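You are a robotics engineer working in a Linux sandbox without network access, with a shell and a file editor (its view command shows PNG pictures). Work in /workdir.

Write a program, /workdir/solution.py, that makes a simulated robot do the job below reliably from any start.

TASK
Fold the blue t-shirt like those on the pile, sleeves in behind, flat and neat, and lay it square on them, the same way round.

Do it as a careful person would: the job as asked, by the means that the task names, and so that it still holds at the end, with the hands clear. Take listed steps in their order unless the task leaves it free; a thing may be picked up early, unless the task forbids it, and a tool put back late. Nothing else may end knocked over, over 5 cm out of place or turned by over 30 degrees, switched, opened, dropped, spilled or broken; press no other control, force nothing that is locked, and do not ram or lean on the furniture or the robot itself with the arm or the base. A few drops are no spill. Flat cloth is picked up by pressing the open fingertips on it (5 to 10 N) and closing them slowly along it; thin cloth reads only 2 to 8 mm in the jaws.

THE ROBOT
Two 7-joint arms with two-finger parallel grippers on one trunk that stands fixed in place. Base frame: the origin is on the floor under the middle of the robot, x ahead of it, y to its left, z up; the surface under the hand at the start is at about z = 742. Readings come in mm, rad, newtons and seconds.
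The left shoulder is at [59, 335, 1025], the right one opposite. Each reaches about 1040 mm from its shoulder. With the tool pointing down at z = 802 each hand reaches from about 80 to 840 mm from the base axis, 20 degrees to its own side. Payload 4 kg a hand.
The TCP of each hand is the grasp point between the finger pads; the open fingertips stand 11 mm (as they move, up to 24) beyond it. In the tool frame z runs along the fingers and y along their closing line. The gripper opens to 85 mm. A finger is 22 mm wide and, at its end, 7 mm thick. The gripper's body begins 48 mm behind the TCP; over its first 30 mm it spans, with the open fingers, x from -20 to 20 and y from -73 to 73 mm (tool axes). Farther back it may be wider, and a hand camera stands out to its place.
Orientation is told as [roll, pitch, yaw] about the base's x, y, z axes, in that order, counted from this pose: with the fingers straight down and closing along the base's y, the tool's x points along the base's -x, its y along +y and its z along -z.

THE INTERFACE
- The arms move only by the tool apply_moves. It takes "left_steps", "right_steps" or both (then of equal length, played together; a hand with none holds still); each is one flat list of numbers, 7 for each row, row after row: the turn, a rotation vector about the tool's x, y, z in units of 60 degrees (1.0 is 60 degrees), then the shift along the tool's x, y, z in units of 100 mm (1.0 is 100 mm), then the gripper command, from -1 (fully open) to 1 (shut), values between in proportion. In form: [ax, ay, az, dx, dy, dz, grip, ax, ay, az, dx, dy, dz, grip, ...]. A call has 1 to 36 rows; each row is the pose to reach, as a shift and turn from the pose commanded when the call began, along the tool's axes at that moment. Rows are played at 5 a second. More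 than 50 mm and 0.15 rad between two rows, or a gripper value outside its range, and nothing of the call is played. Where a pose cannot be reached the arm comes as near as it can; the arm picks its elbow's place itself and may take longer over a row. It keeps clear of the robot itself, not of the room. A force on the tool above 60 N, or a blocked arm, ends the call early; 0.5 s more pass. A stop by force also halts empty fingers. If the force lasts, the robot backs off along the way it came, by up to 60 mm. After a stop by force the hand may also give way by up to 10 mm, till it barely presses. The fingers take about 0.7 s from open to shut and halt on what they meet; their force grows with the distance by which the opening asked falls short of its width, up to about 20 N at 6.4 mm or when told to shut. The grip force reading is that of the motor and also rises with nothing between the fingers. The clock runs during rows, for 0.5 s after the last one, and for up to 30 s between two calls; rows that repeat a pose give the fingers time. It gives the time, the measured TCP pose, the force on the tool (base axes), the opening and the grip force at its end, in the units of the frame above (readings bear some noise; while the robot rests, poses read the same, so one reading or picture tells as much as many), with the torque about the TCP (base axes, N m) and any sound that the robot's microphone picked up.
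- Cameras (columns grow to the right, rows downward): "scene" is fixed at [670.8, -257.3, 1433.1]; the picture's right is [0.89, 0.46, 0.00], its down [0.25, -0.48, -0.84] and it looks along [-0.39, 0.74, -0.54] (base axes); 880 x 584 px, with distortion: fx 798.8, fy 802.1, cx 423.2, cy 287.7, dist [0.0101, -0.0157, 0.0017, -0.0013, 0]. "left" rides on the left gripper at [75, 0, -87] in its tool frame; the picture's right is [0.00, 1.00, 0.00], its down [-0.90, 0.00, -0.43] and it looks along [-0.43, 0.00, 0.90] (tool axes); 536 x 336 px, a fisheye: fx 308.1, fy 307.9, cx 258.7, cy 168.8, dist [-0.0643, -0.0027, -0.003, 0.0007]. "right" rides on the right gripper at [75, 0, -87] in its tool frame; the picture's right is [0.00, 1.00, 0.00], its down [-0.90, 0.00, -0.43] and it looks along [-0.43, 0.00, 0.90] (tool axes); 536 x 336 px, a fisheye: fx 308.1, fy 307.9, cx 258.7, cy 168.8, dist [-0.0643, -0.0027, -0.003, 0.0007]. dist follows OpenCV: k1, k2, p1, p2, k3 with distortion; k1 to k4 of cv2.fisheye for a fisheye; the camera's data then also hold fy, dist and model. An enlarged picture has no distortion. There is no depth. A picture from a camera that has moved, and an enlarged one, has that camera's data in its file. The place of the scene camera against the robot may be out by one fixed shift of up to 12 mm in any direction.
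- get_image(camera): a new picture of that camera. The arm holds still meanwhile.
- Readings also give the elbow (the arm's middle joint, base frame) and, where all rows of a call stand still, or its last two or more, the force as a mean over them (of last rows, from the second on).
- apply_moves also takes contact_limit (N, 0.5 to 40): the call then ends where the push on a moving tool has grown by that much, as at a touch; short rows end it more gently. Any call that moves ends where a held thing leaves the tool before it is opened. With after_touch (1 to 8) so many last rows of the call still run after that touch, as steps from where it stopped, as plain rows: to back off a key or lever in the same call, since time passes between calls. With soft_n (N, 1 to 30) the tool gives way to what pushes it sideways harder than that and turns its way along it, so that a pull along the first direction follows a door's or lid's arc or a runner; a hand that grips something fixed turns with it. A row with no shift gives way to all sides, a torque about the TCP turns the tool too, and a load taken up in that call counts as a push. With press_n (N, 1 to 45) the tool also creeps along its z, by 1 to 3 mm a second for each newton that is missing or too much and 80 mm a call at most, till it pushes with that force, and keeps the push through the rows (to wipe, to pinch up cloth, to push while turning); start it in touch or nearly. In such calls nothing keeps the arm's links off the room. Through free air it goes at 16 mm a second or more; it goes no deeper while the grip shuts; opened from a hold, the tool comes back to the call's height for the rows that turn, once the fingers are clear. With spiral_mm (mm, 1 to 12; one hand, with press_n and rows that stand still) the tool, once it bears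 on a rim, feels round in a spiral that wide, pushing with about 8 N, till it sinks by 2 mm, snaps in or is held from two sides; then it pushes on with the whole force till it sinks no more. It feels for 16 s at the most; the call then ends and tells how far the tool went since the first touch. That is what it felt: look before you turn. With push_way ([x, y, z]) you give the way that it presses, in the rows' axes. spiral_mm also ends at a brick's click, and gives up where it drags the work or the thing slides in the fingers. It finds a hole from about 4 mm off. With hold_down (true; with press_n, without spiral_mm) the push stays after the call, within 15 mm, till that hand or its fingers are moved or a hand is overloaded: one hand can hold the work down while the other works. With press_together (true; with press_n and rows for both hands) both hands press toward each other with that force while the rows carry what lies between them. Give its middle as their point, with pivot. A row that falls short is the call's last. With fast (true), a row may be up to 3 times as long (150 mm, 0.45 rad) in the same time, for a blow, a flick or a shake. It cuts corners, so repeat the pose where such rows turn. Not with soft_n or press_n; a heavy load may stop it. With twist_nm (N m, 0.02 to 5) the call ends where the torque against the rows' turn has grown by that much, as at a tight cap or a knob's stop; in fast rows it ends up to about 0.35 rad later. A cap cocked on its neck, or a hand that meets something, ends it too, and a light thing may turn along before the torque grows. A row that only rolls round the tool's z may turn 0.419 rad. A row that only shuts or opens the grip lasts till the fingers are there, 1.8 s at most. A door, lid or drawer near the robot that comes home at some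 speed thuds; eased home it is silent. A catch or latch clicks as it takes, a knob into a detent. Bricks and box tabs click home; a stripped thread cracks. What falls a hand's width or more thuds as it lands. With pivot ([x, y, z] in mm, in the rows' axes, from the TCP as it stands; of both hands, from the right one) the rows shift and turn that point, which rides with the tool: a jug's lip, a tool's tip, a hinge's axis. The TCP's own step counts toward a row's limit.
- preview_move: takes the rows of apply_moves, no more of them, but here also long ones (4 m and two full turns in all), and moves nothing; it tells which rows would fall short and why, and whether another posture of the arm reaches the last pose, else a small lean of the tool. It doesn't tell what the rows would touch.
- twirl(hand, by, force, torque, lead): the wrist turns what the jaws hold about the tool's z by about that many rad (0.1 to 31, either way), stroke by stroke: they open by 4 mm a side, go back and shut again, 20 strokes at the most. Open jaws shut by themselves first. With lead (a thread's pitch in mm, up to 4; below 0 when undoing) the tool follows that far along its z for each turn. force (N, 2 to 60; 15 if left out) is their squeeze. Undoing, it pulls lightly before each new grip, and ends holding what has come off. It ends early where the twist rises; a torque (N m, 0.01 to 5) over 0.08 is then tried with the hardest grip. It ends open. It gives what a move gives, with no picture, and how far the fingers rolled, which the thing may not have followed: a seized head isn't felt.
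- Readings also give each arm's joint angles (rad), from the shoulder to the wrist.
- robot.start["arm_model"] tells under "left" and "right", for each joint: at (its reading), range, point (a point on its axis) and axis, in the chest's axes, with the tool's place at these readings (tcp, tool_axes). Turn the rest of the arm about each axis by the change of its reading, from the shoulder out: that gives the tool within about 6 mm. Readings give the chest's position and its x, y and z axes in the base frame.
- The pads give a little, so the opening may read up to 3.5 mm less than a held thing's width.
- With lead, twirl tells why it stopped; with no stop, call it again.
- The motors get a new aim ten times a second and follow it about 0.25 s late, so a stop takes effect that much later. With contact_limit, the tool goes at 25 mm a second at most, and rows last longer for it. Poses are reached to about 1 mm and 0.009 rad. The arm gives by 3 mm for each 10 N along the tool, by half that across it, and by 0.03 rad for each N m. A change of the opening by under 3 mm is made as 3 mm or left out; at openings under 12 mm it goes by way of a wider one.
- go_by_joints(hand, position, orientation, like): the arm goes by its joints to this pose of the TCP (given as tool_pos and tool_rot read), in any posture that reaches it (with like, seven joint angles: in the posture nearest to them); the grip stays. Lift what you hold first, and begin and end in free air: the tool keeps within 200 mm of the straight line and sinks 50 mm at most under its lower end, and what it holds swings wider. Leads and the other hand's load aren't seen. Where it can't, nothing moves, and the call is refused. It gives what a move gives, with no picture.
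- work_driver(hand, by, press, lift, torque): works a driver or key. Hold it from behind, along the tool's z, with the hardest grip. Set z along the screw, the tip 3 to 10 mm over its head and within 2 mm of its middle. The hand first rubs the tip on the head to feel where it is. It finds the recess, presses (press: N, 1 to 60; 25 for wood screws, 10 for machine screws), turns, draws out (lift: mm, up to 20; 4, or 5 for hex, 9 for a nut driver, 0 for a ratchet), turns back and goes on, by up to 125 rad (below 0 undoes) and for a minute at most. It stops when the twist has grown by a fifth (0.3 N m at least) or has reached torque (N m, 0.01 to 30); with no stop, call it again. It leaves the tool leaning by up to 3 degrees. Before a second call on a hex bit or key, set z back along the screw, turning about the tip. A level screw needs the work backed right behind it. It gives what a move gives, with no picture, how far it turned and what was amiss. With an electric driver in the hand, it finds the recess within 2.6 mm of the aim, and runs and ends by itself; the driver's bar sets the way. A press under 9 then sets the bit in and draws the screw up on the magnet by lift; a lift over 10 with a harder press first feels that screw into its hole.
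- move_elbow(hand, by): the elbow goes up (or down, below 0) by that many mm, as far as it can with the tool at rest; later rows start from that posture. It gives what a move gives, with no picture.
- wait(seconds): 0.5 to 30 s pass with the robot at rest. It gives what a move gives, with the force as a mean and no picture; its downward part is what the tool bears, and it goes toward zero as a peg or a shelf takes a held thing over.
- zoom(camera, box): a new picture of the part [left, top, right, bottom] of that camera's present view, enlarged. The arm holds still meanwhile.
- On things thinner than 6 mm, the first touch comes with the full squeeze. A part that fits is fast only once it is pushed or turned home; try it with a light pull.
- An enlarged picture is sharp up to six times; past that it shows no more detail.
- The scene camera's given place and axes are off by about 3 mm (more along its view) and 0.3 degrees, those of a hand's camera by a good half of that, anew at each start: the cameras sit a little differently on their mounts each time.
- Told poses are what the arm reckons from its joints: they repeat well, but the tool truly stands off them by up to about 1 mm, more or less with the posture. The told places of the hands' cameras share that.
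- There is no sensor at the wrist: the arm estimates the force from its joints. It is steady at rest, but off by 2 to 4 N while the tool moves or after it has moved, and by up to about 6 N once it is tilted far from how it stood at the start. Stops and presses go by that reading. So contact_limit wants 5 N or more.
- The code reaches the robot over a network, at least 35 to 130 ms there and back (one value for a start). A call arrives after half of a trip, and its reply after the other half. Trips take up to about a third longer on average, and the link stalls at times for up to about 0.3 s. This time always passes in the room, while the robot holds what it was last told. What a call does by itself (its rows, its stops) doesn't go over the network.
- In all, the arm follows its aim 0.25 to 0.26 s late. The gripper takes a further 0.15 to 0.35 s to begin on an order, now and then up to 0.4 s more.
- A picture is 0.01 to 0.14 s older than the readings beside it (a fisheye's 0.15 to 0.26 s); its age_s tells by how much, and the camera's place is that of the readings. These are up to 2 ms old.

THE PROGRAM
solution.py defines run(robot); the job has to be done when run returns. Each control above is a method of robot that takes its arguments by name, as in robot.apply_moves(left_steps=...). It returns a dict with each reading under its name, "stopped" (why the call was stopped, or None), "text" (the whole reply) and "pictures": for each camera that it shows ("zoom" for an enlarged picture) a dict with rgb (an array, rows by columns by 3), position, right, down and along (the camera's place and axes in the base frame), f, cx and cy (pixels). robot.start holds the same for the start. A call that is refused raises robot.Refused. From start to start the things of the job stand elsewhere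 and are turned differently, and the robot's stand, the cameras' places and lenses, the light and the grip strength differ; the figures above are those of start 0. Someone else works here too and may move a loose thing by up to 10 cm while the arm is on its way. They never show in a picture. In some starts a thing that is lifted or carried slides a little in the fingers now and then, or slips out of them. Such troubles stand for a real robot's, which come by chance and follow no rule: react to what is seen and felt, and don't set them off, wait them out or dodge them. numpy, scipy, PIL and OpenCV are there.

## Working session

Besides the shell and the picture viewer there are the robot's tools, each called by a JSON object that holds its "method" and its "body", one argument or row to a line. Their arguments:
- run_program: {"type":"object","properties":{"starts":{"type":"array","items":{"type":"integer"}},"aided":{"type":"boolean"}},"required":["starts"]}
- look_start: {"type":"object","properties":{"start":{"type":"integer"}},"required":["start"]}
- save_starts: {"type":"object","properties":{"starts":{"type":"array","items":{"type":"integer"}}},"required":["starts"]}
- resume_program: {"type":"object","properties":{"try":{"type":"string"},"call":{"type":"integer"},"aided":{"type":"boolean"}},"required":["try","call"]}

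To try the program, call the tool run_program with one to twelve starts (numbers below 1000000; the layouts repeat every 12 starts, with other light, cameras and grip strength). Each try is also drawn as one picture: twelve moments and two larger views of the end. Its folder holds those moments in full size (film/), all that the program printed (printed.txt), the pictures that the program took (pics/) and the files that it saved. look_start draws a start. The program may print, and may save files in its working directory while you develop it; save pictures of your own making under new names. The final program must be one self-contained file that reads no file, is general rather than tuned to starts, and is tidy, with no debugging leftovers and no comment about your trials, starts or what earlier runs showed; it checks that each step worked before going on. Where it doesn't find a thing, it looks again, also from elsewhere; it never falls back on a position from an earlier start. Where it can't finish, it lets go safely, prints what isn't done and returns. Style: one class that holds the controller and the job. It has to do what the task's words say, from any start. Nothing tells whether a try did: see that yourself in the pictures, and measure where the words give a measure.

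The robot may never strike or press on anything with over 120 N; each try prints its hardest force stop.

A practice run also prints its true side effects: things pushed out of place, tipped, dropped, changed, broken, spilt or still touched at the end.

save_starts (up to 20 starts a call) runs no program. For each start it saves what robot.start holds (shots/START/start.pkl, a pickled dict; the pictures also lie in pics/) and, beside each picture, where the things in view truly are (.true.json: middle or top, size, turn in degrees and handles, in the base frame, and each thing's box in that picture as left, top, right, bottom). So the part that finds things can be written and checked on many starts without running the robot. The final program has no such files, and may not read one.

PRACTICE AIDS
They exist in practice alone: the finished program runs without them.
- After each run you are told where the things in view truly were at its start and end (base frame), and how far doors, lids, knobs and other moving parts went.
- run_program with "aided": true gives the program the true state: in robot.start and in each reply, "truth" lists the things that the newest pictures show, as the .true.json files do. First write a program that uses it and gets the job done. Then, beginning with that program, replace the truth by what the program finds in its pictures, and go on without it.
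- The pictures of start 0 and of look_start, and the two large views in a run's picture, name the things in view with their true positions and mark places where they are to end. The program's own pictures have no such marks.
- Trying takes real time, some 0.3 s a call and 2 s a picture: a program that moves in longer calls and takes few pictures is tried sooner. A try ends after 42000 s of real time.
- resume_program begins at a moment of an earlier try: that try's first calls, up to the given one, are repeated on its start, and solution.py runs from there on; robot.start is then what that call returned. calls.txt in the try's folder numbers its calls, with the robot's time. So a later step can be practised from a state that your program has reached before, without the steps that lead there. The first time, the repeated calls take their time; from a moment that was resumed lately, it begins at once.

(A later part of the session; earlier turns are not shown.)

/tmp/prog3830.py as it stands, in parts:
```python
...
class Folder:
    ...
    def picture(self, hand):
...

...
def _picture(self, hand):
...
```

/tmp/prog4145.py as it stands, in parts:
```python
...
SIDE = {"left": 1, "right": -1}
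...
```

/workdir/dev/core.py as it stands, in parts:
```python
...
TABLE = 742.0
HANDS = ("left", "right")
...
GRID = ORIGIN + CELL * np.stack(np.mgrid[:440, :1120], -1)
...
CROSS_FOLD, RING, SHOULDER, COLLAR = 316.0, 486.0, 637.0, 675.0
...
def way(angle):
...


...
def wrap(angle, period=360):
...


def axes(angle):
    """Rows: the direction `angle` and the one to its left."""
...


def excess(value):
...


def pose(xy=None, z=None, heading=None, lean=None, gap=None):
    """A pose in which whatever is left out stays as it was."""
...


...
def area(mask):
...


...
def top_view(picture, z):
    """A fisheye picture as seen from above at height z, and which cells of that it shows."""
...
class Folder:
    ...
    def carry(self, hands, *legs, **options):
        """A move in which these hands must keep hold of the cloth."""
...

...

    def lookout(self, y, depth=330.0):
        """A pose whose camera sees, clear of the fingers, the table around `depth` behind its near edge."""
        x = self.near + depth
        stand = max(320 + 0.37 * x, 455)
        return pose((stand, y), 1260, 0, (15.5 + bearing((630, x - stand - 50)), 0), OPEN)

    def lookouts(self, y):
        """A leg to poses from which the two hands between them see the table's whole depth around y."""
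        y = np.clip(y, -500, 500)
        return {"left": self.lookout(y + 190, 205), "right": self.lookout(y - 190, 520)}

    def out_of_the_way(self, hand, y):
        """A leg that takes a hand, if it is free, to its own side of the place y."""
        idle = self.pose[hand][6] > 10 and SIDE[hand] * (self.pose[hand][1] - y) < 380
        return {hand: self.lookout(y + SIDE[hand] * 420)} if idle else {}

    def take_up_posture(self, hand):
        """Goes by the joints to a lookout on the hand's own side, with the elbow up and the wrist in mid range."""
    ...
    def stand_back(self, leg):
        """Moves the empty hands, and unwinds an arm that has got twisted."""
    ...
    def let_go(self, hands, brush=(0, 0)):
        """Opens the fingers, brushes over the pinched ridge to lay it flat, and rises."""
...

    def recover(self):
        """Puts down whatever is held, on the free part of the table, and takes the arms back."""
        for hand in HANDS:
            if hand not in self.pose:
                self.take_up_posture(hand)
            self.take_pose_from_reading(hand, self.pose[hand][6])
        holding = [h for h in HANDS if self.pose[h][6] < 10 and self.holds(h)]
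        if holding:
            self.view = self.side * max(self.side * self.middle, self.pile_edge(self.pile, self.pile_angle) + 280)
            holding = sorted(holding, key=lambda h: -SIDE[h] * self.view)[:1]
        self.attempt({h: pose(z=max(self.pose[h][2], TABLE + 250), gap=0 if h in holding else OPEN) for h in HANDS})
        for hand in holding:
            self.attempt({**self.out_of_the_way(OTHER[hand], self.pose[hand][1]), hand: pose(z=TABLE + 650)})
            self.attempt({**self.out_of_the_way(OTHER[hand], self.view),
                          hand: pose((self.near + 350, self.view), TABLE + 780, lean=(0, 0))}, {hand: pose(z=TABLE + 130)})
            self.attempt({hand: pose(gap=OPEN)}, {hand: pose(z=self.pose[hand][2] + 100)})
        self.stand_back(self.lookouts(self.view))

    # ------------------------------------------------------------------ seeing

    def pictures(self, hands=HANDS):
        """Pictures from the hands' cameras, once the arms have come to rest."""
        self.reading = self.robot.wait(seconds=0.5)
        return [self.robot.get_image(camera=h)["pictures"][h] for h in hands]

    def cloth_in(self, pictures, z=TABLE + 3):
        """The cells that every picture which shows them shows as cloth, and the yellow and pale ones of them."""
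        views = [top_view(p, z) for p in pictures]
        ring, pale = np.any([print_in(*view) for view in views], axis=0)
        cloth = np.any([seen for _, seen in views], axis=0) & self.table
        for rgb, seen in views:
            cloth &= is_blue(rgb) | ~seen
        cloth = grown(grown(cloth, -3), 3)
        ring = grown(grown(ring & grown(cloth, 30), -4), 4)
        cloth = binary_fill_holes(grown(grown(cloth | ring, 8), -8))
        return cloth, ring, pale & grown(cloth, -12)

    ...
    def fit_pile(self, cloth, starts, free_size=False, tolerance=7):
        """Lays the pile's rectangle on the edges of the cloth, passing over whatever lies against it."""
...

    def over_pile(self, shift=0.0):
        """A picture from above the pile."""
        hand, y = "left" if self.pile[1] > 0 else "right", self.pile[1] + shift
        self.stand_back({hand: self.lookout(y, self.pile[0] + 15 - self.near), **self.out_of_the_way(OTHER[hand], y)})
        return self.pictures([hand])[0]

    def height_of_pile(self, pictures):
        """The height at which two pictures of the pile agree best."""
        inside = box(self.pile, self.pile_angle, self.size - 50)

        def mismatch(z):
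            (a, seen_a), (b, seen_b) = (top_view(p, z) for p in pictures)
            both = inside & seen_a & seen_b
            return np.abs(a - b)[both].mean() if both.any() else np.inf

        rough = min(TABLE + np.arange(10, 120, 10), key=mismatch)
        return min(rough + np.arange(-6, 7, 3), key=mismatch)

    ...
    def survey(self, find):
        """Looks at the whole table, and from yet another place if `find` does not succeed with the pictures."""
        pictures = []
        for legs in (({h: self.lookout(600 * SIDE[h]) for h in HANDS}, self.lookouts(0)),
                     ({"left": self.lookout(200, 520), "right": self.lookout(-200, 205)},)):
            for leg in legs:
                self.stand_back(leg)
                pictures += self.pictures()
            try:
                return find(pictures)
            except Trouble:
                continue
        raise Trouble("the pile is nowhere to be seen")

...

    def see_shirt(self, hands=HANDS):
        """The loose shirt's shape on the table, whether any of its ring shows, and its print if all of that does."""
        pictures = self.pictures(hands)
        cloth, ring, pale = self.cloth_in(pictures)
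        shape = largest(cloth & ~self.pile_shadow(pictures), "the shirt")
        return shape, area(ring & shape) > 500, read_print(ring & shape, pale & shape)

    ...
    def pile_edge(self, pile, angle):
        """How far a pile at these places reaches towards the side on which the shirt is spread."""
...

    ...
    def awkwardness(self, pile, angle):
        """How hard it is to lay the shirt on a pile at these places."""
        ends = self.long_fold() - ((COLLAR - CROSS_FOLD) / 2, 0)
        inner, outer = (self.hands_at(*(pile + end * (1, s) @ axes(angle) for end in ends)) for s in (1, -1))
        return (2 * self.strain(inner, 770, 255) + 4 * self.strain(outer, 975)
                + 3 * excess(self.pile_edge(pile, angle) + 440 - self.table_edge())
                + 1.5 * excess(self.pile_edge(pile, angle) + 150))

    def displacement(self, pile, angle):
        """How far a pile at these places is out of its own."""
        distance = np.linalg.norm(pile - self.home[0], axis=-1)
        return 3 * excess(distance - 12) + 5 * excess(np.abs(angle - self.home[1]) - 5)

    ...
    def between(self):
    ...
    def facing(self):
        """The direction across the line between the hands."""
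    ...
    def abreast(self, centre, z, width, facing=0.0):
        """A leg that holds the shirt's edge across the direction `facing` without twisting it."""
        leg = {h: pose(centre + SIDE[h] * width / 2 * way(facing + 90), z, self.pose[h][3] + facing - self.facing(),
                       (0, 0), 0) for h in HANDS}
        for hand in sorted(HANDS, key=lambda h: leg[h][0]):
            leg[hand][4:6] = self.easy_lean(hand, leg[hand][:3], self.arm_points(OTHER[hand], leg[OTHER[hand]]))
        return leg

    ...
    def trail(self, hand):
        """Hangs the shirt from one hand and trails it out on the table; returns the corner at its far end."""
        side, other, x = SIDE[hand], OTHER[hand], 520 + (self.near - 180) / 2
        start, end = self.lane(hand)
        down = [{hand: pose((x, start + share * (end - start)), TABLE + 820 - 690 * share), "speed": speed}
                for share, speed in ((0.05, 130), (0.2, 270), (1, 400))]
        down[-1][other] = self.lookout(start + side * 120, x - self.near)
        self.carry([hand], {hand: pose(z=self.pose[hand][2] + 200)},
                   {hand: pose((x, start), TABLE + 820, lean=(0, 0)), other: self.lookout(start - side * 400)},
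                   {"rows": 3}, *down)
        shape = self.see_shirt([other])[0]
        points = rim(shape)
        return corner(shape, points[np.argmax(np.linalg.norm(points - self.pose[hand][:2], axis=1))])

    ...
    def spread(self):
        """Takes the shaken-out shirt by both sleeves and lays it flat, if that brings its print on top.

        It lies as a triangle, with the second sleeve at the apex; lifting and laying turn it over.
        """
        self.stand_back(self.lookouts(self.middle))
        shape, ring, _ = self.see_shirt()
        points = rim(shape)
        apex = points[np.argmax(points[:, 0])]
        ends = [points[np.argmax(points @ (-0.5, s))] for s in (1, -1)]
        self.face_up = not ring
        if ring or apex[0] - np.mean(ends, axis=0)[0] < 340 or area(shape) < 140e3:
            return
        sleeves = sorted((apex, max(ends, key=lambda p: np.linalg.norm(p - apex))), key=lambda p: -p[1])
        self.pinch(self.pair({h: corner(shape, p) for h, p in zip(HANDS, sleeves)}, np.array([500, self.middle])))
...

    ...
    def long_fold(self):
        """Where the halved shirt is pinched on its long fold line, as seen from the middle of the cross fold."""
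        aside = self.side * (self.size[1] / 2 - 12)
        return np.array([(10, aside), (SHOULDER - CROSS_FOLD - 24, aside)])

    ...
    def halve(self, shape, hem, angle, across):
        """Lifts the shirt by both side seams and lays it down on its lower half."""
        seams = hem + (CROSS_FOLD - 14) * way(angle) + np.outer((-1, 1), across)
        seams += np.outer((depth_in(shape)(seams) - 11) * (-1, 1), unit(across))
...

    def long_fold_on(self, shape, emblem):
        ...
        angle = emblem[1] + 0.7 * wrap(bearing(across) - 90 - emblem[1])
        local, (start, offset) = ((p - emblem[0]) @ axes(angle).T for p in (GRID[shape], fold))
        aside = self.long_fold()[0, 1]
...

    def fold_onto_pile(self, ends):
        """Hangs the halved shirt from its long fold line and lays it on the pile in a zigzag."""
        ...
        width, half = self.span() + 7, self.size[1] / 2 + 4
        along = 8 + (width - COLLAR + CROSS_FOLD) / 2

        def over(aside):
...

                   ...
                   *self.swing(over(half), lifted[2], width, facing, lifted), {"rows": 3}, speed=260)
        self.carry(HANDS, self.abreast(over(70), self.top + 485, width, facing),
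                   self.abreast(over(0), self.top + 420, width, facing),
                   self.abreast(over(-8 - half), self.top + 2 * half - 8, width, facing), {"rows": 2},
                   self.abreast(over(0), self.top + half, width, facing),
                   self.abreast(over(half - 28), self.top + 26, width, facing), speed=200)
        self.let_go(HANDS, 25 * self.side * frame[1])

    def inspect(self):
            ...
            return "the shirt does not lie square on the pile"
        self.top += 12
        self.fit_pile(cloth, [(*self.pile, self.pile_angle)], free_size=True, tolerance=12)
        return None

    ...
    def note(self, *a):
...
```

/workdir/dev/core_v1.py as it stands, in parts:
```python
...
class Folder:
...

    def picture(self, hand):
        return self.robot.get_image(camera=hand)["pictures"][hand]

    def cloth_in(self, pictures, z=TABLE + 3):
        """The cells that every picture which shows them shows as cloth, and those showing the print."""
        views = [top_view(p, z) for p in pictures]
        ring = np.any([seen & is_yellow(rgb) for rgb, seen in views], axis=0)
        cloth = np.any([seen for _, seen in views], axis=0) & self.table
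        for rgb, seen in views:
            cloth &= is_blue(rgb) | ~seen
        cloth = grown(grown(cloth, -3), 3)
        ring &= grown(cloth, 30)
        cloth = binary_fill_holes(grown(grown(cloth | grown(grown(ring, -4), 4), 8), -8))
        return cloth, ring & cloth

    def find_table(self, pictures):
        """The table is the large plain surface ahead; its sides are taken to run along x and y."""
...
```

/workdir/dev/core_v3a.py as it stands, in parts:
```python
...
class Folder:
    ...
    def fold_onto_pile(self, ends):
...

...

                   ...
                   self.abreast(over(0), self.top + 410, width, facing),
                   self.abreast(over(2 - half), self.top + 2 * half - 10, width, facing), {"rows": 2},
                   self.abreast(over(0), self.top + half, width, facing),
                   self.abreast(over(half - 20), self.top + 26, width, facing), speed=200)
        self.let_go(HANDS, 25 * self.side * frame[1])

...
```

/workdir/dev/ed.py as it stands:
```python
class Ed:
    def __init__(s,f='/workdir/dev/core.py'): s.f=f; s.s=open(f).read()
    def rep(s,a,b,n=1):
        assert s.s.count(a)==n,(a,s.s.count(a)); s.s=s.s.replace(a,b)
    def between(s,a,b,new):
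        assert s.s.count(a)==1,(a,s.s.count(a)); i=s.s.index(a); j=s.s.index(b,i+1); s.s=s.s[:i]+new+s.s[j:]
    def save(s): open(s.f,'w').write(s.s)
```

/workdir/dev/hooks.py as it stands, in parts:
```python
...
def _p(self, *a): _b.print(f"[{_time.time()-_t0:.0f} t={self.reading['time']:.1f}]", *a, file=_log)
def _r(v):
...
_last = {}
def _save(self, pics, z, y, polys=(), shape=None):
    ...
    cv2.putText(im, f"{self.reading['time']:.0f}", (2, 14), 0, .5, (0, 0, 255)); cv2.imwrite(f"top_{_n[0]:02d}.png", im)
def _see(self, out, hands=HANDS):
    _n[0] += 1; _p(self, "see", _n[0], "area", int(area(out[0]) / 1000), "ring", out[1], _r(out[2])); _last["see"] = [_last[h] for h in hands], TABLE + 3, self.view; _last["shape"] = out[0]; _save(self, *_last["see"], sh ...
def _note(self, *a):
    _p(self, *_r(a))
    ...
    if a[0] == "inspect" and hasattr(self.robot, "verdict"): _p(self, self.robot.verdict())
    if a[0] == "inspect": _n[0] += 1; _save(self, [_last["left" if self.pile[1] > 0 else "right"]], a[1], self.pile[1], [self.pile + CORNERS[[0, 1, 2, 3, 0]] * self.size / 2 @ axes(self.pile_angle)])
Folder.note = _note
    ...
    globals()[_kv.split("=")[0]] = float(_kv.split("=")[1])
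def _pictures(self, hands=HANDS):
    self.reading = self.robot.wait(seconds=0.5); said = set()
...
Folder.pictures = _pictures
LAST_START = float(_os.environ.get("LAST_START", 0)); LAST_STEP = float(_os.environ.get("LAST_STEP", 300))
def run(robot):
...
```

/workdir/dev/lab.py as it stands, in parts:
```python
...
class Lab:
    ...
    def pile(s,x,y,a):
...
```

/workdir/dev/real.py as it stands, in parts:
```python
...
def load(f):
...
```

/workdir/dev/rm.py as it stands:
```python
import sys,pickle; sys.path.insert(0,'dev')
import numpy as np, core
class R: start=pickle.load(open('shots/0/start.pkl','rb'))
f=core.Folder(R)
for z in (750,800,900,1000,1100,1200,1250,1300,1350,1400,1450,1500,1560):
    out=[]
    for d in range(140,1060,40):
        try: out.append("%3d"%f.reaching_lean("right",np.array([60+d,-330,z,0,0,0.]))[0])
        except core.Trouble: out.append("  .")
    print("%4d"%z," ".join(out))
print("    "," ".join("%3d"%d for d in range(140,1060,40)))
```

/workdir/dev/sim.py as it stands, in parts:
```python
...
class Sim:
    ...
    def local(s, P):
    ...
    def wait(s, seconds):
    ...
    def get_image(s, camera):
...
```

View /workdir/v/a.png

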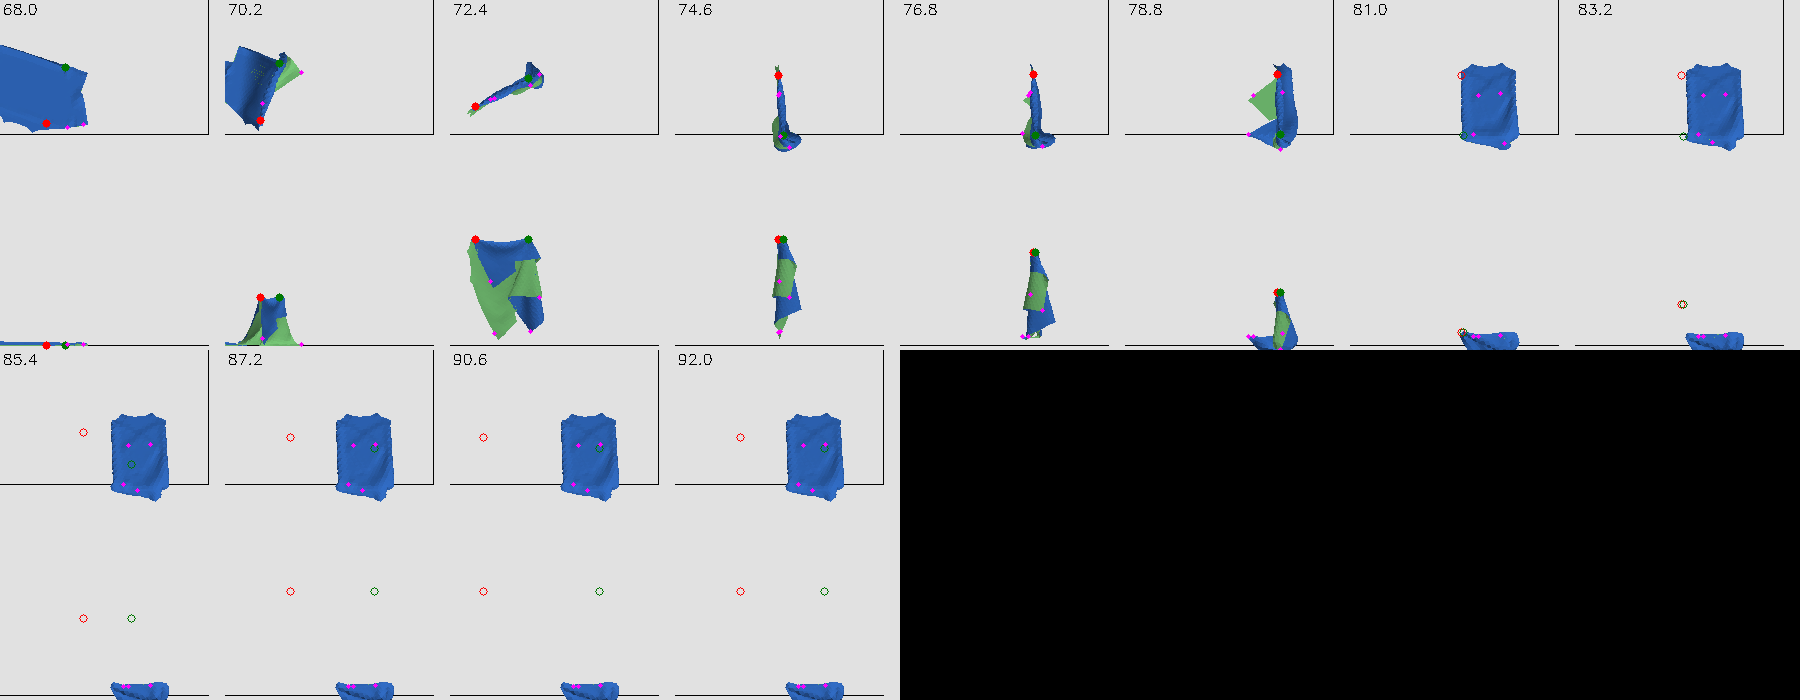

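```bash
cd /workdir && python3 - <<'E'
import cv2,numpy as np
ims=[cv2.imread(f'sim/{n}/top_02.png') for n in (0,3,10,11)]
cv2.imwrite('v/a.png',np.hstack(ims))
E
cat shots/2/pics/*scene.true.json | python3 -c "
import json,sys
for t in json.load(sys.stdin): print(t)" 2>/dev/null | cut -c1-400 || ls shots/2 shots/2/pics
```

```text
time_s
things
```

View /workdir/v/a.png

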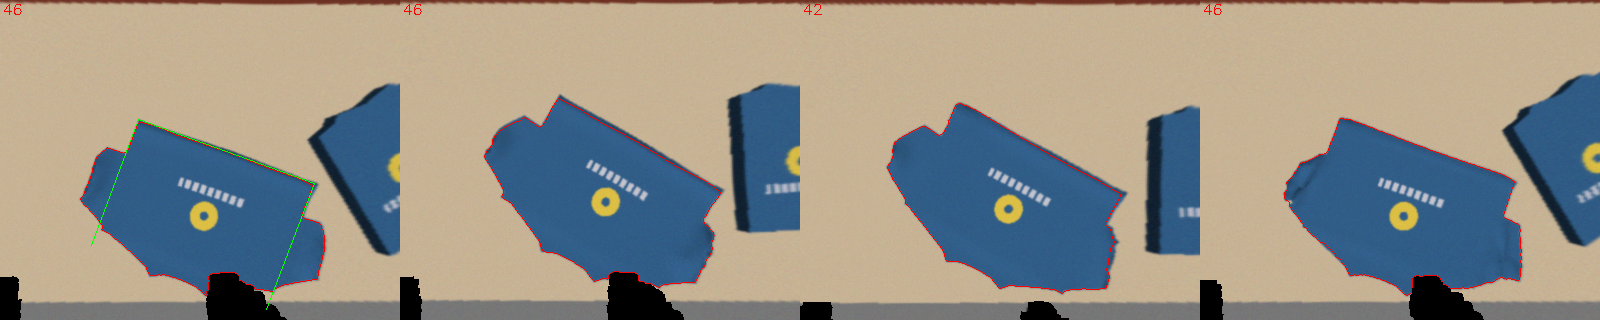

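```bash
cd /workdir && cat > dev/cov.py <<'E'
import sys,os; sys.path.insert(0,'/workdir/dev'); os.chdir('/tmp')
import numpy as np,cv2,core,sim
rows=[]
for n in (2,5,6):
    s=sim.Sim(n,pics=0); f=core.Folder(s); f.near=sim.LAY[n][1]; ims=[]
    for h in core.HANDS: f.take_up_posture(h)
    for y,d,w in ((0,300,175),(0,340,175),(450,300,175),(450,340,175)):
        f.stand_back({h:f.lookout(y+core.SIDE[h]*w,d) for h in core.HANDS}); v=[core.top_view(p,742)[1] for p in f.pictures()]
        print(n,y,d,[np.round(s.q[h],1) for h in core.HANDS])
        im=np.dstack([v[0]*255,v[1]*255,v[0]*0]).astype(np.uint8); r=int((f.near-100)/2.5); im[r]=im[r+300]=(0,0,255); c=int((y+1400)/2.5); im[:,c-160]=im[:,c+160]=(0,0,255)
        ims.append(im[:400,c-240:c+240][::-1,::-1][::2,::2] if 0 else cv2.resize(im[:400,c-240:c+240][::-1,::-1],None,fx=.6,fy=.6,interpolation=cv2.INTER_AREA))
    rows.append(np.hstack(ims))
cv2.imwrite('/workdir/v/a.png',np.vstack(rows))
E
python3 dev/cov.py; python3 -c "
import json,glob
d=json.load(open(glob.glob('/workdir/shots/2/pics/*scene.true.json')[0]))
for t in d['things']: print(str(t)[:500])"
```

```text
2 0 300 [array([ 0.4,  0.3, -0. ,  0.8,  0.1,  1.8, -0.4]), array([ 0.4,  0.3,  0. ,  0.8,  0.1,  1.8, -0.3])]
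2 0 340 [array([ 0.4,  0.3, -0. ,  0.8,  0.1,  1.8, -0.4]), array([ 0.4,  0.3,  0. ,  0.8,  0.1,  1.8, -0.3])]
2 450 300 [array([-0.6,  0.4,  0.2,  0.6, -0.2,  1.8,  0.7]), array([ 1. ,  0.6, -0. ,  0.5,  0.2,  1.3, -1. ])]
2 450 340 [array([-0.6,  0.4,  0.1,  0.6, -0.2,  1.8,  0.6]), array([ 1. ,  0.6,  0. ,  0.6,  0.2,  1.2, -1. ])]
5 0 300 [array([ 0.4,  0.3, -0. ,  0.8,  0.1,  1.8, -0.4]), array([ 0.4,  0.3,  0. ,  0.8,  0.1,  1.8, -0.3])]
5 0 340 [array([ 0.4,  0.3, -0. ,  0.7,  0.1,  1.8, -0.3]), array([ 0.4,  0.3,  0. ,  0.7,  0.1,  1.8, -0.3])]
5 450 300 [array([-0.6,  0.4,  0.1,  0.6, -0.2,  1.8,  0.6]), array([ 1. ,  0.6,  0. ,  0.6,  0.2,  1.2, -1. ])]
5 450 340 [array([-0.6,  0.4,  0.1,  0.6, -0.2,  1.8,  0.6]), array([ 1. ,  0.7,  0. ,  0.5,  0.3,  1.2, -1. ])]
6 0 300 [array([ 0.4,  0.4, -0. ,  0.7,  0.1,  1.8, -0.3]), array([ 0.4,  0.3,  0. ,  0.7,  0.1,  1.8, -0.3])]
6 0 340 [array([ 0.4,  0.4, -0. ,  0.8,  0.1,  1.7, -0.3]), array([ 0.4,  0.4,  0. ,  0.8,  0.1,  1.7, -0.3])]
6 450 300 [array([-0.6,  0.5,  0.1,  0.6, -0.3,  1.7,  0.6]), array([ 1. ,  0.7,  0. ,  0.6,  0.3,  1.1, -1. ])]
6 450 340 [array([-0.6,  0.5,  0.1,  0.6, -0.3,  1.7,  0.6]), array([ 1. ,  0.7,  0. ,  0.5,  0.3,  1.1, -1. ])]
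{'name': 'blue t-shirt', 'centre': [411.0, 185.0, 783.0], 'corners': [[547.0, 148.0, 744.0], [446.0, 300.0, 749.0], [286.0, 261.0, 755.0], [369.0, 79.0, 771.0]], 'top_z': 883.0, 'own_corners': [[290.0, 262.0, 744.0], [416.0, 203.0, 743.0], [308.0, 132.0, 745.0], [363.0, 279.0, 743.0]], 'lies_open': 0.13, 'neck': [544.0, 141.0, 751.0], 'box': [252, 392, 509, 593]}
{'name': 'folded blue t-shirt', 'centre': [428.0, -248.0, 771.0], 'size': [286.0, 372.0, 20.0], 'yaw': -84.0, 'tilt': 0, 'foot_top_z': [762.0, 781.0], 'box': [-38, 210, 229, 488]}
{'name': 'folded blue t-shirt', 'centre': [433.0, -250.0, 751.0], 'size': [286.0, 372.0, 20.0], 'yaw': -87.0, 'tilt': 0, 'foot_top_z': [738.0, 764.0], 'box': [-25, 275, 233, 489]}
```

View /workdir/v/a.png

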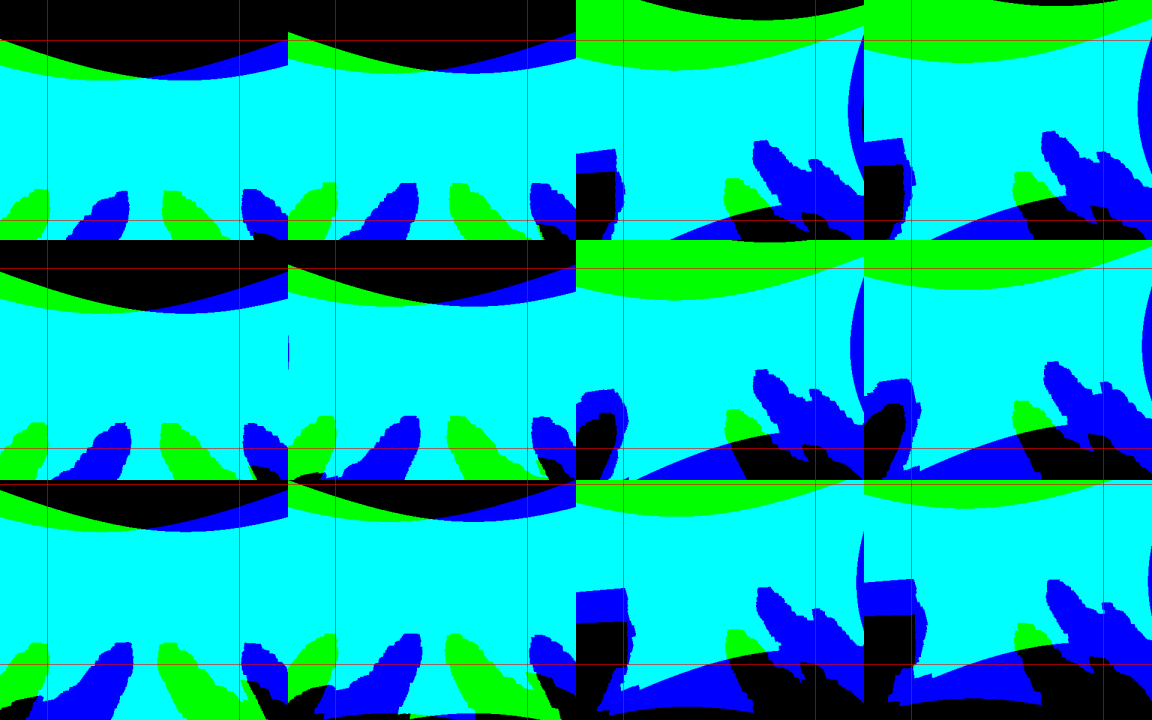

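```bash
cd /workdir && python3 - <<'E'
import sys; sys.path.insert(0,'dev')
from ed import Ed
e=Ed('dev/core.py')
e.between('''    def lookouts(self, y):''','''    def out_of_the_way''','')
e.rep("def lookout(self, y, depth=330.0):","def lookout(self, y, depth=340.0):")
e.rep('''        self.stand_back(self.lookouts(self.view))

    # ---''','''        self.stand_back({h: self.lookout(np.clip(self.view, -300, 300) + 190 * SIDE[h]) for h in HANDS})

    # ---''')
e.between('''    def pictures(self, hands=HANDS):''','''    def cloth_in''','''    def picture(self, hand):
        """A picture from a hand's camera, once the arm has come to rest."""
        self.reading = self.robot.wait(seconds=0.5)
        return self.robot.get_image(camera=hand)["pictures"][hand]

    def picture_of(self, y, depth=340.0):
        """A picture from above the place y, by the hand on whose side that is."""
        hand, other = HANDS if y > 0 else HANDS[::-1]
        self.stand_back({hand: self.lookout(y, depth), other: self.lookout(SIDE[other] * max(350 - abs(y), 175))})
        return self.picture(hand)

    def pictures_of(self, y):
        """Two pictures, each of which shows what the fingers hide in the other."""
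        return [self.picture_of(y + shift) for shift in sorted((175, -175), key=lambda s: -abs(y + s))]

''')
e.between('''    def over_pile(self, shift=0.0):''','''    def height_of_pile''','''    def over_pile(self, shift=0.0):
        return self.picture_of(self.pile[1] + shift, self.pile[0] + 15 - self.near)

''')
e.between('''        for legs in (({h: self.lookout(600''','''            try:
                return find''','''        for places in (((600, 340), (-600, 340), (190, 205), (-190, 520)), ((190, 520), (-190, 205))):
            pictures += [self.picture_of(*place) for place in places]
''')
e.rep('''    def see_shirt(self, hands=HANDS):''','''    def see_shirt(self, pictures):''')
e.rep('''        pictures = self.pictures(hands)
''','')
e.rep('''            self.stand_back(self.lookouts(self.view))
            try:
                found = self.see_shirt()''','''            try:
                found = self.see_shirt(self.pictures_of(self.view))''')
e.rep("self.see_shirt([other])[0]","self.see_shirt([self.picture(other)])[0]")
e.rep('''        self.stand_back(self.lookouts(self.middle))
        shape, ring, _ = self.see_shirt()''','''        shape, ring, _ = self.see_shirt(self.pictures_of(self.middle))''')
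e.rep("1.5 * excess(self.pile_edge(pile, angle) + 150))","1.5 * excess(self.pile_edge(pile, angle) - max(self.pile_edge(self.pile, self.pile_angle), -150)))")
e.rep("3 * excess(distance - 12) + 5 * excess(np.abs(angle - self.home[1]) - 5)","3 * excess(distance - 15) + 5 * excess(np.abs(angle - self.home[1]) - 7)")
e.rep('''        self.top += 12
        self.fit_pile(cloth, [(*self.pile, self.pile_angle)], free_size=True, tolerance=12)
''','')
e.rep('''        leg = {h: pose(centre + SIDE[h] * width / 2 * way(facing + 90), z, self.pose[h][3] + facing - self.facing(),
                       (0, 0), 0) for h in HANDS}
''','''        places = {h: centre + SIDE[h] * width / 2 * way(facing + 90) for h in HANDS}
        z = min(z, *(1040 + 0.85 * np.linalg.norm(p - self.shoulder[h][:2]) for h, p in places.items()))
        leg = {h: pose(p, z, self.pose[h][3] + facing - self.facing(), (0, 0), 0) for h, p in places.items()}
''')
e.rep('''        self.carry(HANDS, self.abreast(over(70), self.top + 485, width, facing),
                   self.abreast(over(0)''','''        self.carry(HANDS, self.abreast(over(0)''')
e.rep("over(-8 - half), self.top + 2 * half - 8,","over(2 - half), self.top + 2 * half - 10,")
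e.rep("over(half - 28), self.top + 26","over(half - 20), self.top + 26")
e.rep("aside = self.side * (self.size[1] / 2 - 12)","aside = self.side * (self.size[1] / 2 - 8)")
e.rep("hem + (CROSS_FOLD - 14) * way","hem + (CROSS_FOLD - 10) * way")
e.between('''        local, (start, offset) = (''','''    def fold_onto_pile''','''        frame, aside = axes(angle), self.long_fold()[0, 1]
        local, (start, offset) = ((p - emblem[0]) @ frame.T for p in (GRID[shape], fold))
        line = local[np.abs(local[:, 1] - aside) < 10, 0]
        self.note("halved", miss, start, offset, wrap(angle - emblem[1]), local[:, 0].max(), len(line) and (line.min(), line.max()))
        if (miss > 7 or abs(start + RING - CROSS_FOLD) > 22 or abs(offset) > 25 or not len(line)
                or abs(local[:, 0].max() - COLLAR + RING) > 28 or np.ptp(line) < 280):
            return None
        hem = RING + 2 * start
        ends = line.min() + 11, min(hem - 28, line.max() - 18, SHOULDER - RING - 24)
        return [(emblem[0] + (d, aside) @ frame, angle) for d in ends], line.min()

''')
e.save()
E
python3 dev/rm.py | sed -n '5,10p'; grep -n "long_fold_on\|ends\b" dev/core.py | sed -n 1,40p
```

```text
1100  -1   0   0   0   0   0   0   0   0   0   0   0   6  12  18  24  30  36  42  48  56  64  76
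1200   .   0   0   0   0   0   0   0   2   5   7  12  18  23  29  34  39  45  51  57  64  73  87
1250   .   .   8   7   6   6   7   8   9  12  14  20  25  30  35  40  45  50  56  62  70  79  98
1300   .   .   .  16  15  15  15  16  17  19  23  27  32  36  41  46  50  56  61  68  75  86   .
1350   .   .   .   .  23  23  23  23  24  27  31  35  39  43  47  52  57  62  67  74  82  94   .
1400   .   .   .   .   .  31  30  31  32  36  39  43  46  50  54  58  63  68  74  81  90   .   .
687:        ends = self.long_fold() - ((COLLAR - CROSS_FOLD) / 2, 0)
688:        inner, outer = (self.hands_at(*(pile + end * (1, s) @ axes(angle) for end in ends)) for s in (1, -1))
820:        ends = self.side * np.array([self.pile_edge(self.pile, self.pile_angle), self.table_edge()])
821:        low, high = sorted(SIDE[hand] * ends)
875:        ends = [points[np.argmax(points @ (-0.5, s))] for s in (1, -1)]
877:        if ring or apex[0] - np.mean(ends, axis=0)[0] < 340 or area(shape) < 140e3:
879:        sleeves = sorted((apex, max(ends, key=lambda p: np.linalg.norm(p - apex))), key=lambda p: -p[1])
931:    def long_fold_on(self, shape, emblem):
932:        """The ends of the long fold line if the shirt lies neatly halved, else None."""
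943:        ends = line.min() + 11, min(hem - 28, line.max() - 18, SHOULDER - RING - 24)
944:        return [(emblem[0] + (d, aside) @ frame, angle) for d in ends], line.min()
946:    def fold_onto_pile(self, ends):
949:        self.pinch(self.pair(self.hands_at(*ends), self.pile, facing, give=12), gap=34, stages=3)
956:        lifted = np.r_[self.between()[:2] - 130 * self.side * way(ends[0][1] + 90), self.top + 490]
1008:        ends = emblem and area(shape) < 260e3 and self.long_fold_on(shape, emblem)
1009:        if ends and self.may_try("long fold"):
1014:            self.fold_onto_pile(ends)
```

```bash
cd /workdir && python3 - <<'E'
import sys; sys.path.insert(0,'dev')
from ed import Ed
e=Ed('dev/core.py')
e.rep("for d in ends], line.min()","for d in ends], COLLAR - RING - line.min()")
e.rep('"""The ends of the long fold line if the shirt lies neatly halved, else None."""','"""The ends of the long fold line and the length of the shirt if it lies neatly halved, else None."""')
e.rep("def fold_onto_pile(self, ends):","def fold_onto_pile(self, ends, length):")
e.rep("along = 8 + (width - COLLAR + CROSS_FOLD) / 2","along = 10 + (width - length) / 2")
e.rep("ends = emblem and area(shape) < 260e3","halved = emblem and area(shape) < 260e3")
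e.rep("if ends and self.may_try","if halved and self.may_try")
e.rep("self.fold_onto_pile(ends)","self.fold_onto_pile(*halved)")
e.save()
e=Ed('dev/hooks.py')
e.between("def _see(self","def _note","""def _see(self, out, pics):
    _n[0] += 1; _p(self, "see", _n[0], "area", int(area(out[0]) / 1000), "ring", out[1], _r(out[2])); _last["see"] = pics, TABLE + 3, self.view; _last["shape"] = out[0]; _save(self, *_last["see"], shape=out[0])
""")
e.rep('[_last["left" if self.pile[1] > 0 else "right"]]','[_last["pic"]]')
e.between("def _pictures(self","LAST_START =",'''def _picture(self, hand):
    self.reading = self.robot.wait(seconds=0.5); reply = self.robot.get_image(camera=hand); _last["pic"] = reply["pictures"][hand]
    for T in reply.get("truth", ()):
        if "own_corners" in T:
            s = str({k: np.round(v).astype(int).tolist() for k, v in T.items() if k in ("own_corners", "neck", "corners", "top_z")})
            if s != _last.get("truth"): _p(self, "  truth", s); _last["truth"] = s
    return _last["pic"]
Folder.picture = _picture
''')
e.save()
E
time STOP="shake_out recover take_off_pile" ./loc "0 1 2 3 4 5 6 7 8 9 10 11" flat=2 limit=200
```

```text
RESULT 0 bad t=87 awake=22 over(near,far,right,left)=[-1, -2, -31, 12] neck=[160, -6] up=0.99 top=70 pile=155/24 maxF=15 KB=7000
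     RESULT 0 bad t=87 awake=22 over(near,far,right,left)=[-1, -2, -31, 12] neck=[160, -6] up=0.99 top=70 pile=155/24 maxF=15 KB=7000 wall=14 warn: []  
RESULT 1 OK t=117 awake=28 over(near,far,right,left)=[12, -6, -13, 11] neck=[153, 8] up=1.00 top=73 pile=12/3 maxF=15 KB=4000
     RESULT 1 bad t=102 awake=23 over(near,far,right,left)=[12, -6, -26, 1] neck=[153, -10] up=1.00 top=73 pile=397/9 maxF=15 KB=4000 wall=19 warn: []  
RESULT 2 OK t=82 awake=24 over(near,far,right,left)=[-1, -1, -21, 1] neck=[162, -10] up=1.00 top=72 pile=0/0 maxF=13 KB=7000
     RESULT 2 OK t=82 awake=24 over(near,far,right,left)=[-1, -1, -21, 1] neck=[162, -10] up=1.00 top=72 pile=0/0 maxF=13 KB=7000 wall=14 warn: []  
RESULT 3 bad t=81 awake=23 over(near,far,right,left)=[5, 7, 5, -9] neck=[168, -1] up=1.00 top=69 pile=269/24 maxF=15 KB=7000
     RESULT 3 bad t=81 awake=23 over(near,far,right,left)=[5, 7, 5, -9] neck=[168, -1] up=1.00 top=69 pile=269/24 maxF=15 KB=7000 wall=14 warn: []  
RESULT 5 bad t=87 awake=22 over(near,far,right,left)=[-5, 1, -23, 1] neck=[166, -6] up=1.00 top=71 pile=278/24 maxF=15 KB=7000
     RESULT 5 bad t=87 awake=22 over(near,far,right,left)=[-5, 1, -23, 1] neck=[166, -6] up=1.00 top=71 pile=278/24 maxF=15 KB=7000 wall=13 warn: []  
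RESULT 4 bad t=113 awake=27 over(near,far,right,left)=[38, -1, 36, 23] neck=[141, 38] up=0.99 top=71 pile=18/7 maxF=15 KB=7000
     RESULT 4 bad t=100 awake=23 over(near,far,right,left)=[15, -11, -29, 11] neck=[147, -16] up=1.00 top=70 pile=294/30 maxF=15 KB=700 wall=17 warn: []  
RESULT 6 bad t=108 awake=24 over(near,far,right,left)=[2, -7, -25, 10] neck=[156, -10] up=0.99 top=71 pile=14/-0 maxF=13 KB=4000
     RESULT 6 bad t=96 awake=23 over(near,far,right,left)=[2, -7, -28, 10] neck=[156, -11] up=0.99 top=71 pile=60/0 maxF=13 KB=4000 wall=15 warn: []  
RESULT 7 bad t=112 awake=26 over(near,far,right,left)=[19, -5, -16, 15] neck=[146, -25] up=0.99 top=71 pile=16/-6 maxF=15 KB=7000
     RESULT 7 bad t=99 awake=23 over(near,far,right,left)=[4, -6, -35, 17] neck=[154, -11] up=0.99 top=72 pile=217/-14 maxF=15 KB=7000 wall=17 warn: []  
RESULT 8 bad t=84 awake=24 over(near,far,right,left)=[17, -7, -33, 18] neck=[150, -12] up=0.99 top=72 pile=0/0 maxF=15 KB=7000
     RESULT 8 bad t=84 awake=24 over(near,far,right,left)=[17, -7, -33, 18] neck=[150, -12] up=0.99 top=72 pile=0/0 maxF=15 KB=7000 wall=15 warn: []  
RESULT 9 OK t=116 awake=28 over(near,far,right,left)=[10, -4, -15, 7] neck=[155, 4] up=1.00 top=73 pile=14/3 maxF=15 KB=4000
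     RESULT 9 bad t=101 awake=23 over(near,far,right,left)=[10, -6, -23, 1] neck=[154, -5] up=1.00 top=73 pile=389/6 maxF=15 KB=4000 wall=18 warn: []  
RESULT 10 OK t=109 awake=26 over(near,far,right,left)=[2, -2, -22, 1] neck=[160, -8] up=1.00 top=71 pile=12/6 maxF=16 KB=7000
     RESULT 10 bad t=98 awake=24 over(near,far,right,left)=[1, -2, -21, 1] neck=[160, -9] up=1.00 top=71 pile=109/6 maxF=16 KB=7000 wall=16 warn: []  
RESULT 11 bad t=87 awake=22 over(near,far,right,left)=[1, -10, -4, -4] neck=[157, -9] up=1.00 top=75 pile=279/24 maxF=16 KB=2000
     RESULT 11 bad t=87 awake=22 over(near,far,right,left)=[1, -10, -4, -4] neck=[157, -9] up=1.00 top=75 pile=279/24 maxF=16 KB=2000 wall=13 warn: []  
real	1m37.057s
user	3m7.024s
sys	0m2.790s
```

```bash
cd /workdir && python3 - <<'E'
import sys; sys.path.insert(0,'dev')
from ed import Ed
e=Ed('dev/core.py')
e.between('''        self.carry(HANDS, self.abreast(over(0), self.top + 420''','''        self.let_go(HANDS, 25 * self.side * frame[1])''','''        self.carry(HANDS, self.abreast(over(-35), self.top + 385, width, facing), {"rows": 3},
                   self.abreast(over(-half), self.top + 2 * half - 12, width, facing), {"rows": 2},
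                   self.abreast(over(0), self.top + half, width, facing),
                   self.abreast(over(half - 22), self.top + 26, width, facing), speed=150)
''')
e.save()
E
time STOP="shake_out recover take_off_pile" ./loc "0 2 3 8 11 5" flat=2 limit=200 | grep -v "^ "; time G=1 ./loc "2 1 3 10" limit=400
```

```text
RESULT 2 OK t=84 awake=25 over(near,far,right,left)=[0, -1, -20, 1] neck=[161, -13] up=1.00 top=72 pile=0/0 maxF=13 KB=7000
RESULT 0 bad t=89 awake=24 over(near,far,right,left)=[0, -3, -30, 13] neck=[159, -7] up=0.99 top=71 pile=155/24 maxF=15 KB=7000
RESULT 3 bad t=83 awake=25 over(near,far,right,left)=[7, 7, 5, -10] neck=[168, -3] up=1.00 top=70 pile=269/24 maxF=15 KB=7000
RESULT 8 bad t=85 awake=26 over(near,far,right,left)=[17, -7, -32, 18] neck=[150, -14] up=0.99 top=71 pile=0/0 maxF=15 KB=7000
RESULT 11 bad t=89 awake=24 over(near,far,right,left)=[2, -8, -3, -3] neck=[158, -11] up=1.00 top=73 pile=279/24 maxF=16 KB=2000
RESULT 5 bad t=89 awake=24 over(near,far,right,left)=[-5, 1, -21, 1] neck=[165, -8] up=1.00 top=72 pile=278/24 maxF=15 KB=7000
RESULT 1 OK t=206 awake=87 over(near,far,right,left)=[11, -3, 15, 5] neck=[153, 7] up=1.00 top=73 pile=11/3 maxF=15 KB=4000
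     RESULT 1 bad t=191 awake=82 over(near,far,right,left)=[12, -7, -3, -5] neck=[154, -11] up=1.00 top=72 pile=397/9 maxF=15 KB=4000 wall=42 warn: []  r:215,162&232,236&125,93 r:s- l:183,13&h+ l:s+ r:s- l:216,307 r:-229,309 l:-126,20&-130,601 r:-120,311
RESULT 2 bad t=354 awake=199 over(near,far,right,left)=[-2, -11, -413, 787] neck=[-116, 317] up=0.55 top=51 pile=0/0 maxF=14 KB=7000 wall=81 warn: []  l:-184,524&-129,517&-180,561 l:h+ r:-76,654&s- l:h- r:-73,665&-127,640 l:h- l:299,540&268,569 r:h-&-176,0 l:s+&276,564&239,587 l:-226,75&h- l:s+&273,566&232,591 l:-94,15&-32,5 r:72,657 l:83,661 l:-19,12 l:78,663 l:184,3&-222,50 r:84,655
RESULT 3 bad t=400 awake=201 over(near,far,right,left)=[157, -197, -527, 740] neck=[-261, 520] up=0.38 top=17 pile=256/26 maxF=23 KB=7000 wall=89 warn: []  l:-20,13&-66,7 l:78,663 r:h- l:85,655&42,660 r:h+ l:81,651&31,659 l:h- r:s+ l:h-&-176,0 l:199,593&310,491 l:h-&-161,15 l:323,526&268,569 r:-223,92&-213,56&-161,7&-134,15 l:s+&287,547&252,560 l:h-&-166,17&-150,41 l:s+&296,548&248,575 l:-216,44&h-&-148,19&-215,155 r:s+&268,544&136,637&227,557
RESULT 10 bad t=348 awake=181 over(near,far,right,left)=[106, -26, -348, 796] neck=[-27, 339] up=1.00 top=36 pile=0/0 maxF=14 KB=7000 wall=75 warn: []  l:-1,10 l:73,663 r:h- l:71,655 r:h+ l:83,651&31,659 l:h- r:s+ l:s+ l:h- r:s+&309,536 l:s+&305,541 l:h- r:s+&293,550 l:s+&305,541 l:h-&h- r:s+&286,542&252,560
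real	0m46.268s
user	1m28.171s
sys	0m1.388s

real	2m37.520s
user	4m41.802s
sys	0m1.575s
```

```bash
cd /workdir && grep -v " mv " sim/10/log.txt | cut -c1-150 | sed -n '8,70p' | grep -v "pinch\|lay_down"; python3 - <<'E'
import cv2,numpy as np,glob
ims=[cv2.imread(f) for f in sorted(glob.glob('sim/10/top_*.png'))]
ims=[cv2.resize(i,None,fx=.75,fy=.75) for i in ims][:24]; ims+=[ims[0]*0]*(-len(ims)%6)
cv2.imwrite('v/a.png',np.vstack([np.hstack(ims[i:i+6]) for i in range(0,len(ims),6)]))
E
```

```text
[4 t=29.6] hem [772, 193] 159.0 [-81, -215] 21.0
[4 t=29.6] > shake_out mask
[4 t=35.7] > trail left
[7 t=43.2] see 2 area 124 ring True None
[8 t=51.6] > trail left
[11 t=58.9] see 3 area 139 ring False None
[12 t=64.9] > lay_out 500
[16 t=79.4] > spread
[16 t=84.7] see 4 area 212 ring False None
[17 t=91.7] > lay_out 560
[20 t=109.5] see 5 area 253 ring False None
[20 t=109.5] hem [749, 289] -165.3 [56, -218] 9.7
[21 t=109.5] > shake_out mask
[21 t=116.6] > trail left
[24 t=124.8] see 6 area 121 ring False None
[25 t=134.0] > trail left
[28 t=141.2] see 7 area 126 ring False None
[29 t=147.4] > lay_out 500
[33 t=160.1] > spread
[33 t=165.1] see 8 area 205 ring True [[568, 225], -40.3]
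[34 t=169.3] see 9 area 205 ring True [[568, 225], -40.3]
[34 t=169.3] halved 18.6 -294.3 326.0 22.9 195.5 [-234.3, 194.2]
[34 t=169.3] hem [774, 244] 163.8 [-65, -217] 14.9
[34 t=169.3] > shake_out mask
[34 t=177.3] > trail left
[37 t=185.0] see 10 area 139 ring True [[549, 452], 163.3]
[38 t=193.2] > trail left
[41 t=200.7] see 11 area 116 ring False None
[42 t=207.5] > lay_out 500
[46 t=220.4] > spread
[46 t=226.1] see 12 area 191 ring True [[535, 218], -41.4]
[46 t=230.3] see 13 area 191 ring True [[535, 218], -41.4]
[46 t=230.3] halved 27.2 -355.3 248.6 7.6 190.6 [-284.0, 164.7]
[47 t=230.3] hem [741, 236] 166.2 [-63, -222] 15.2
[47 t=230.3] > shake_out mask
[47 t=236.9] > trail left
[50 t=244.6] see 14 area 109 ring True None
[52 t=254.5] > trail left
[55 t=262.3] see 15 area 136 ring False None
[55 t=268.6] > lay_out 500
[59 t=282.2] > spread
[60 t=286.8] see 16 area 190 ring True [[512, 204], -45.0]
[60 t=291.0] see 17 area 190 ring True [[512, 204], -45.0]
[60 t=291.0] halved 18.3 -270.0 336.7 25.6 200.4 [-206.8, 200.0]
[60 t=291.0] hem [721, 215] 160.9 [-82, -209] 14.3
```

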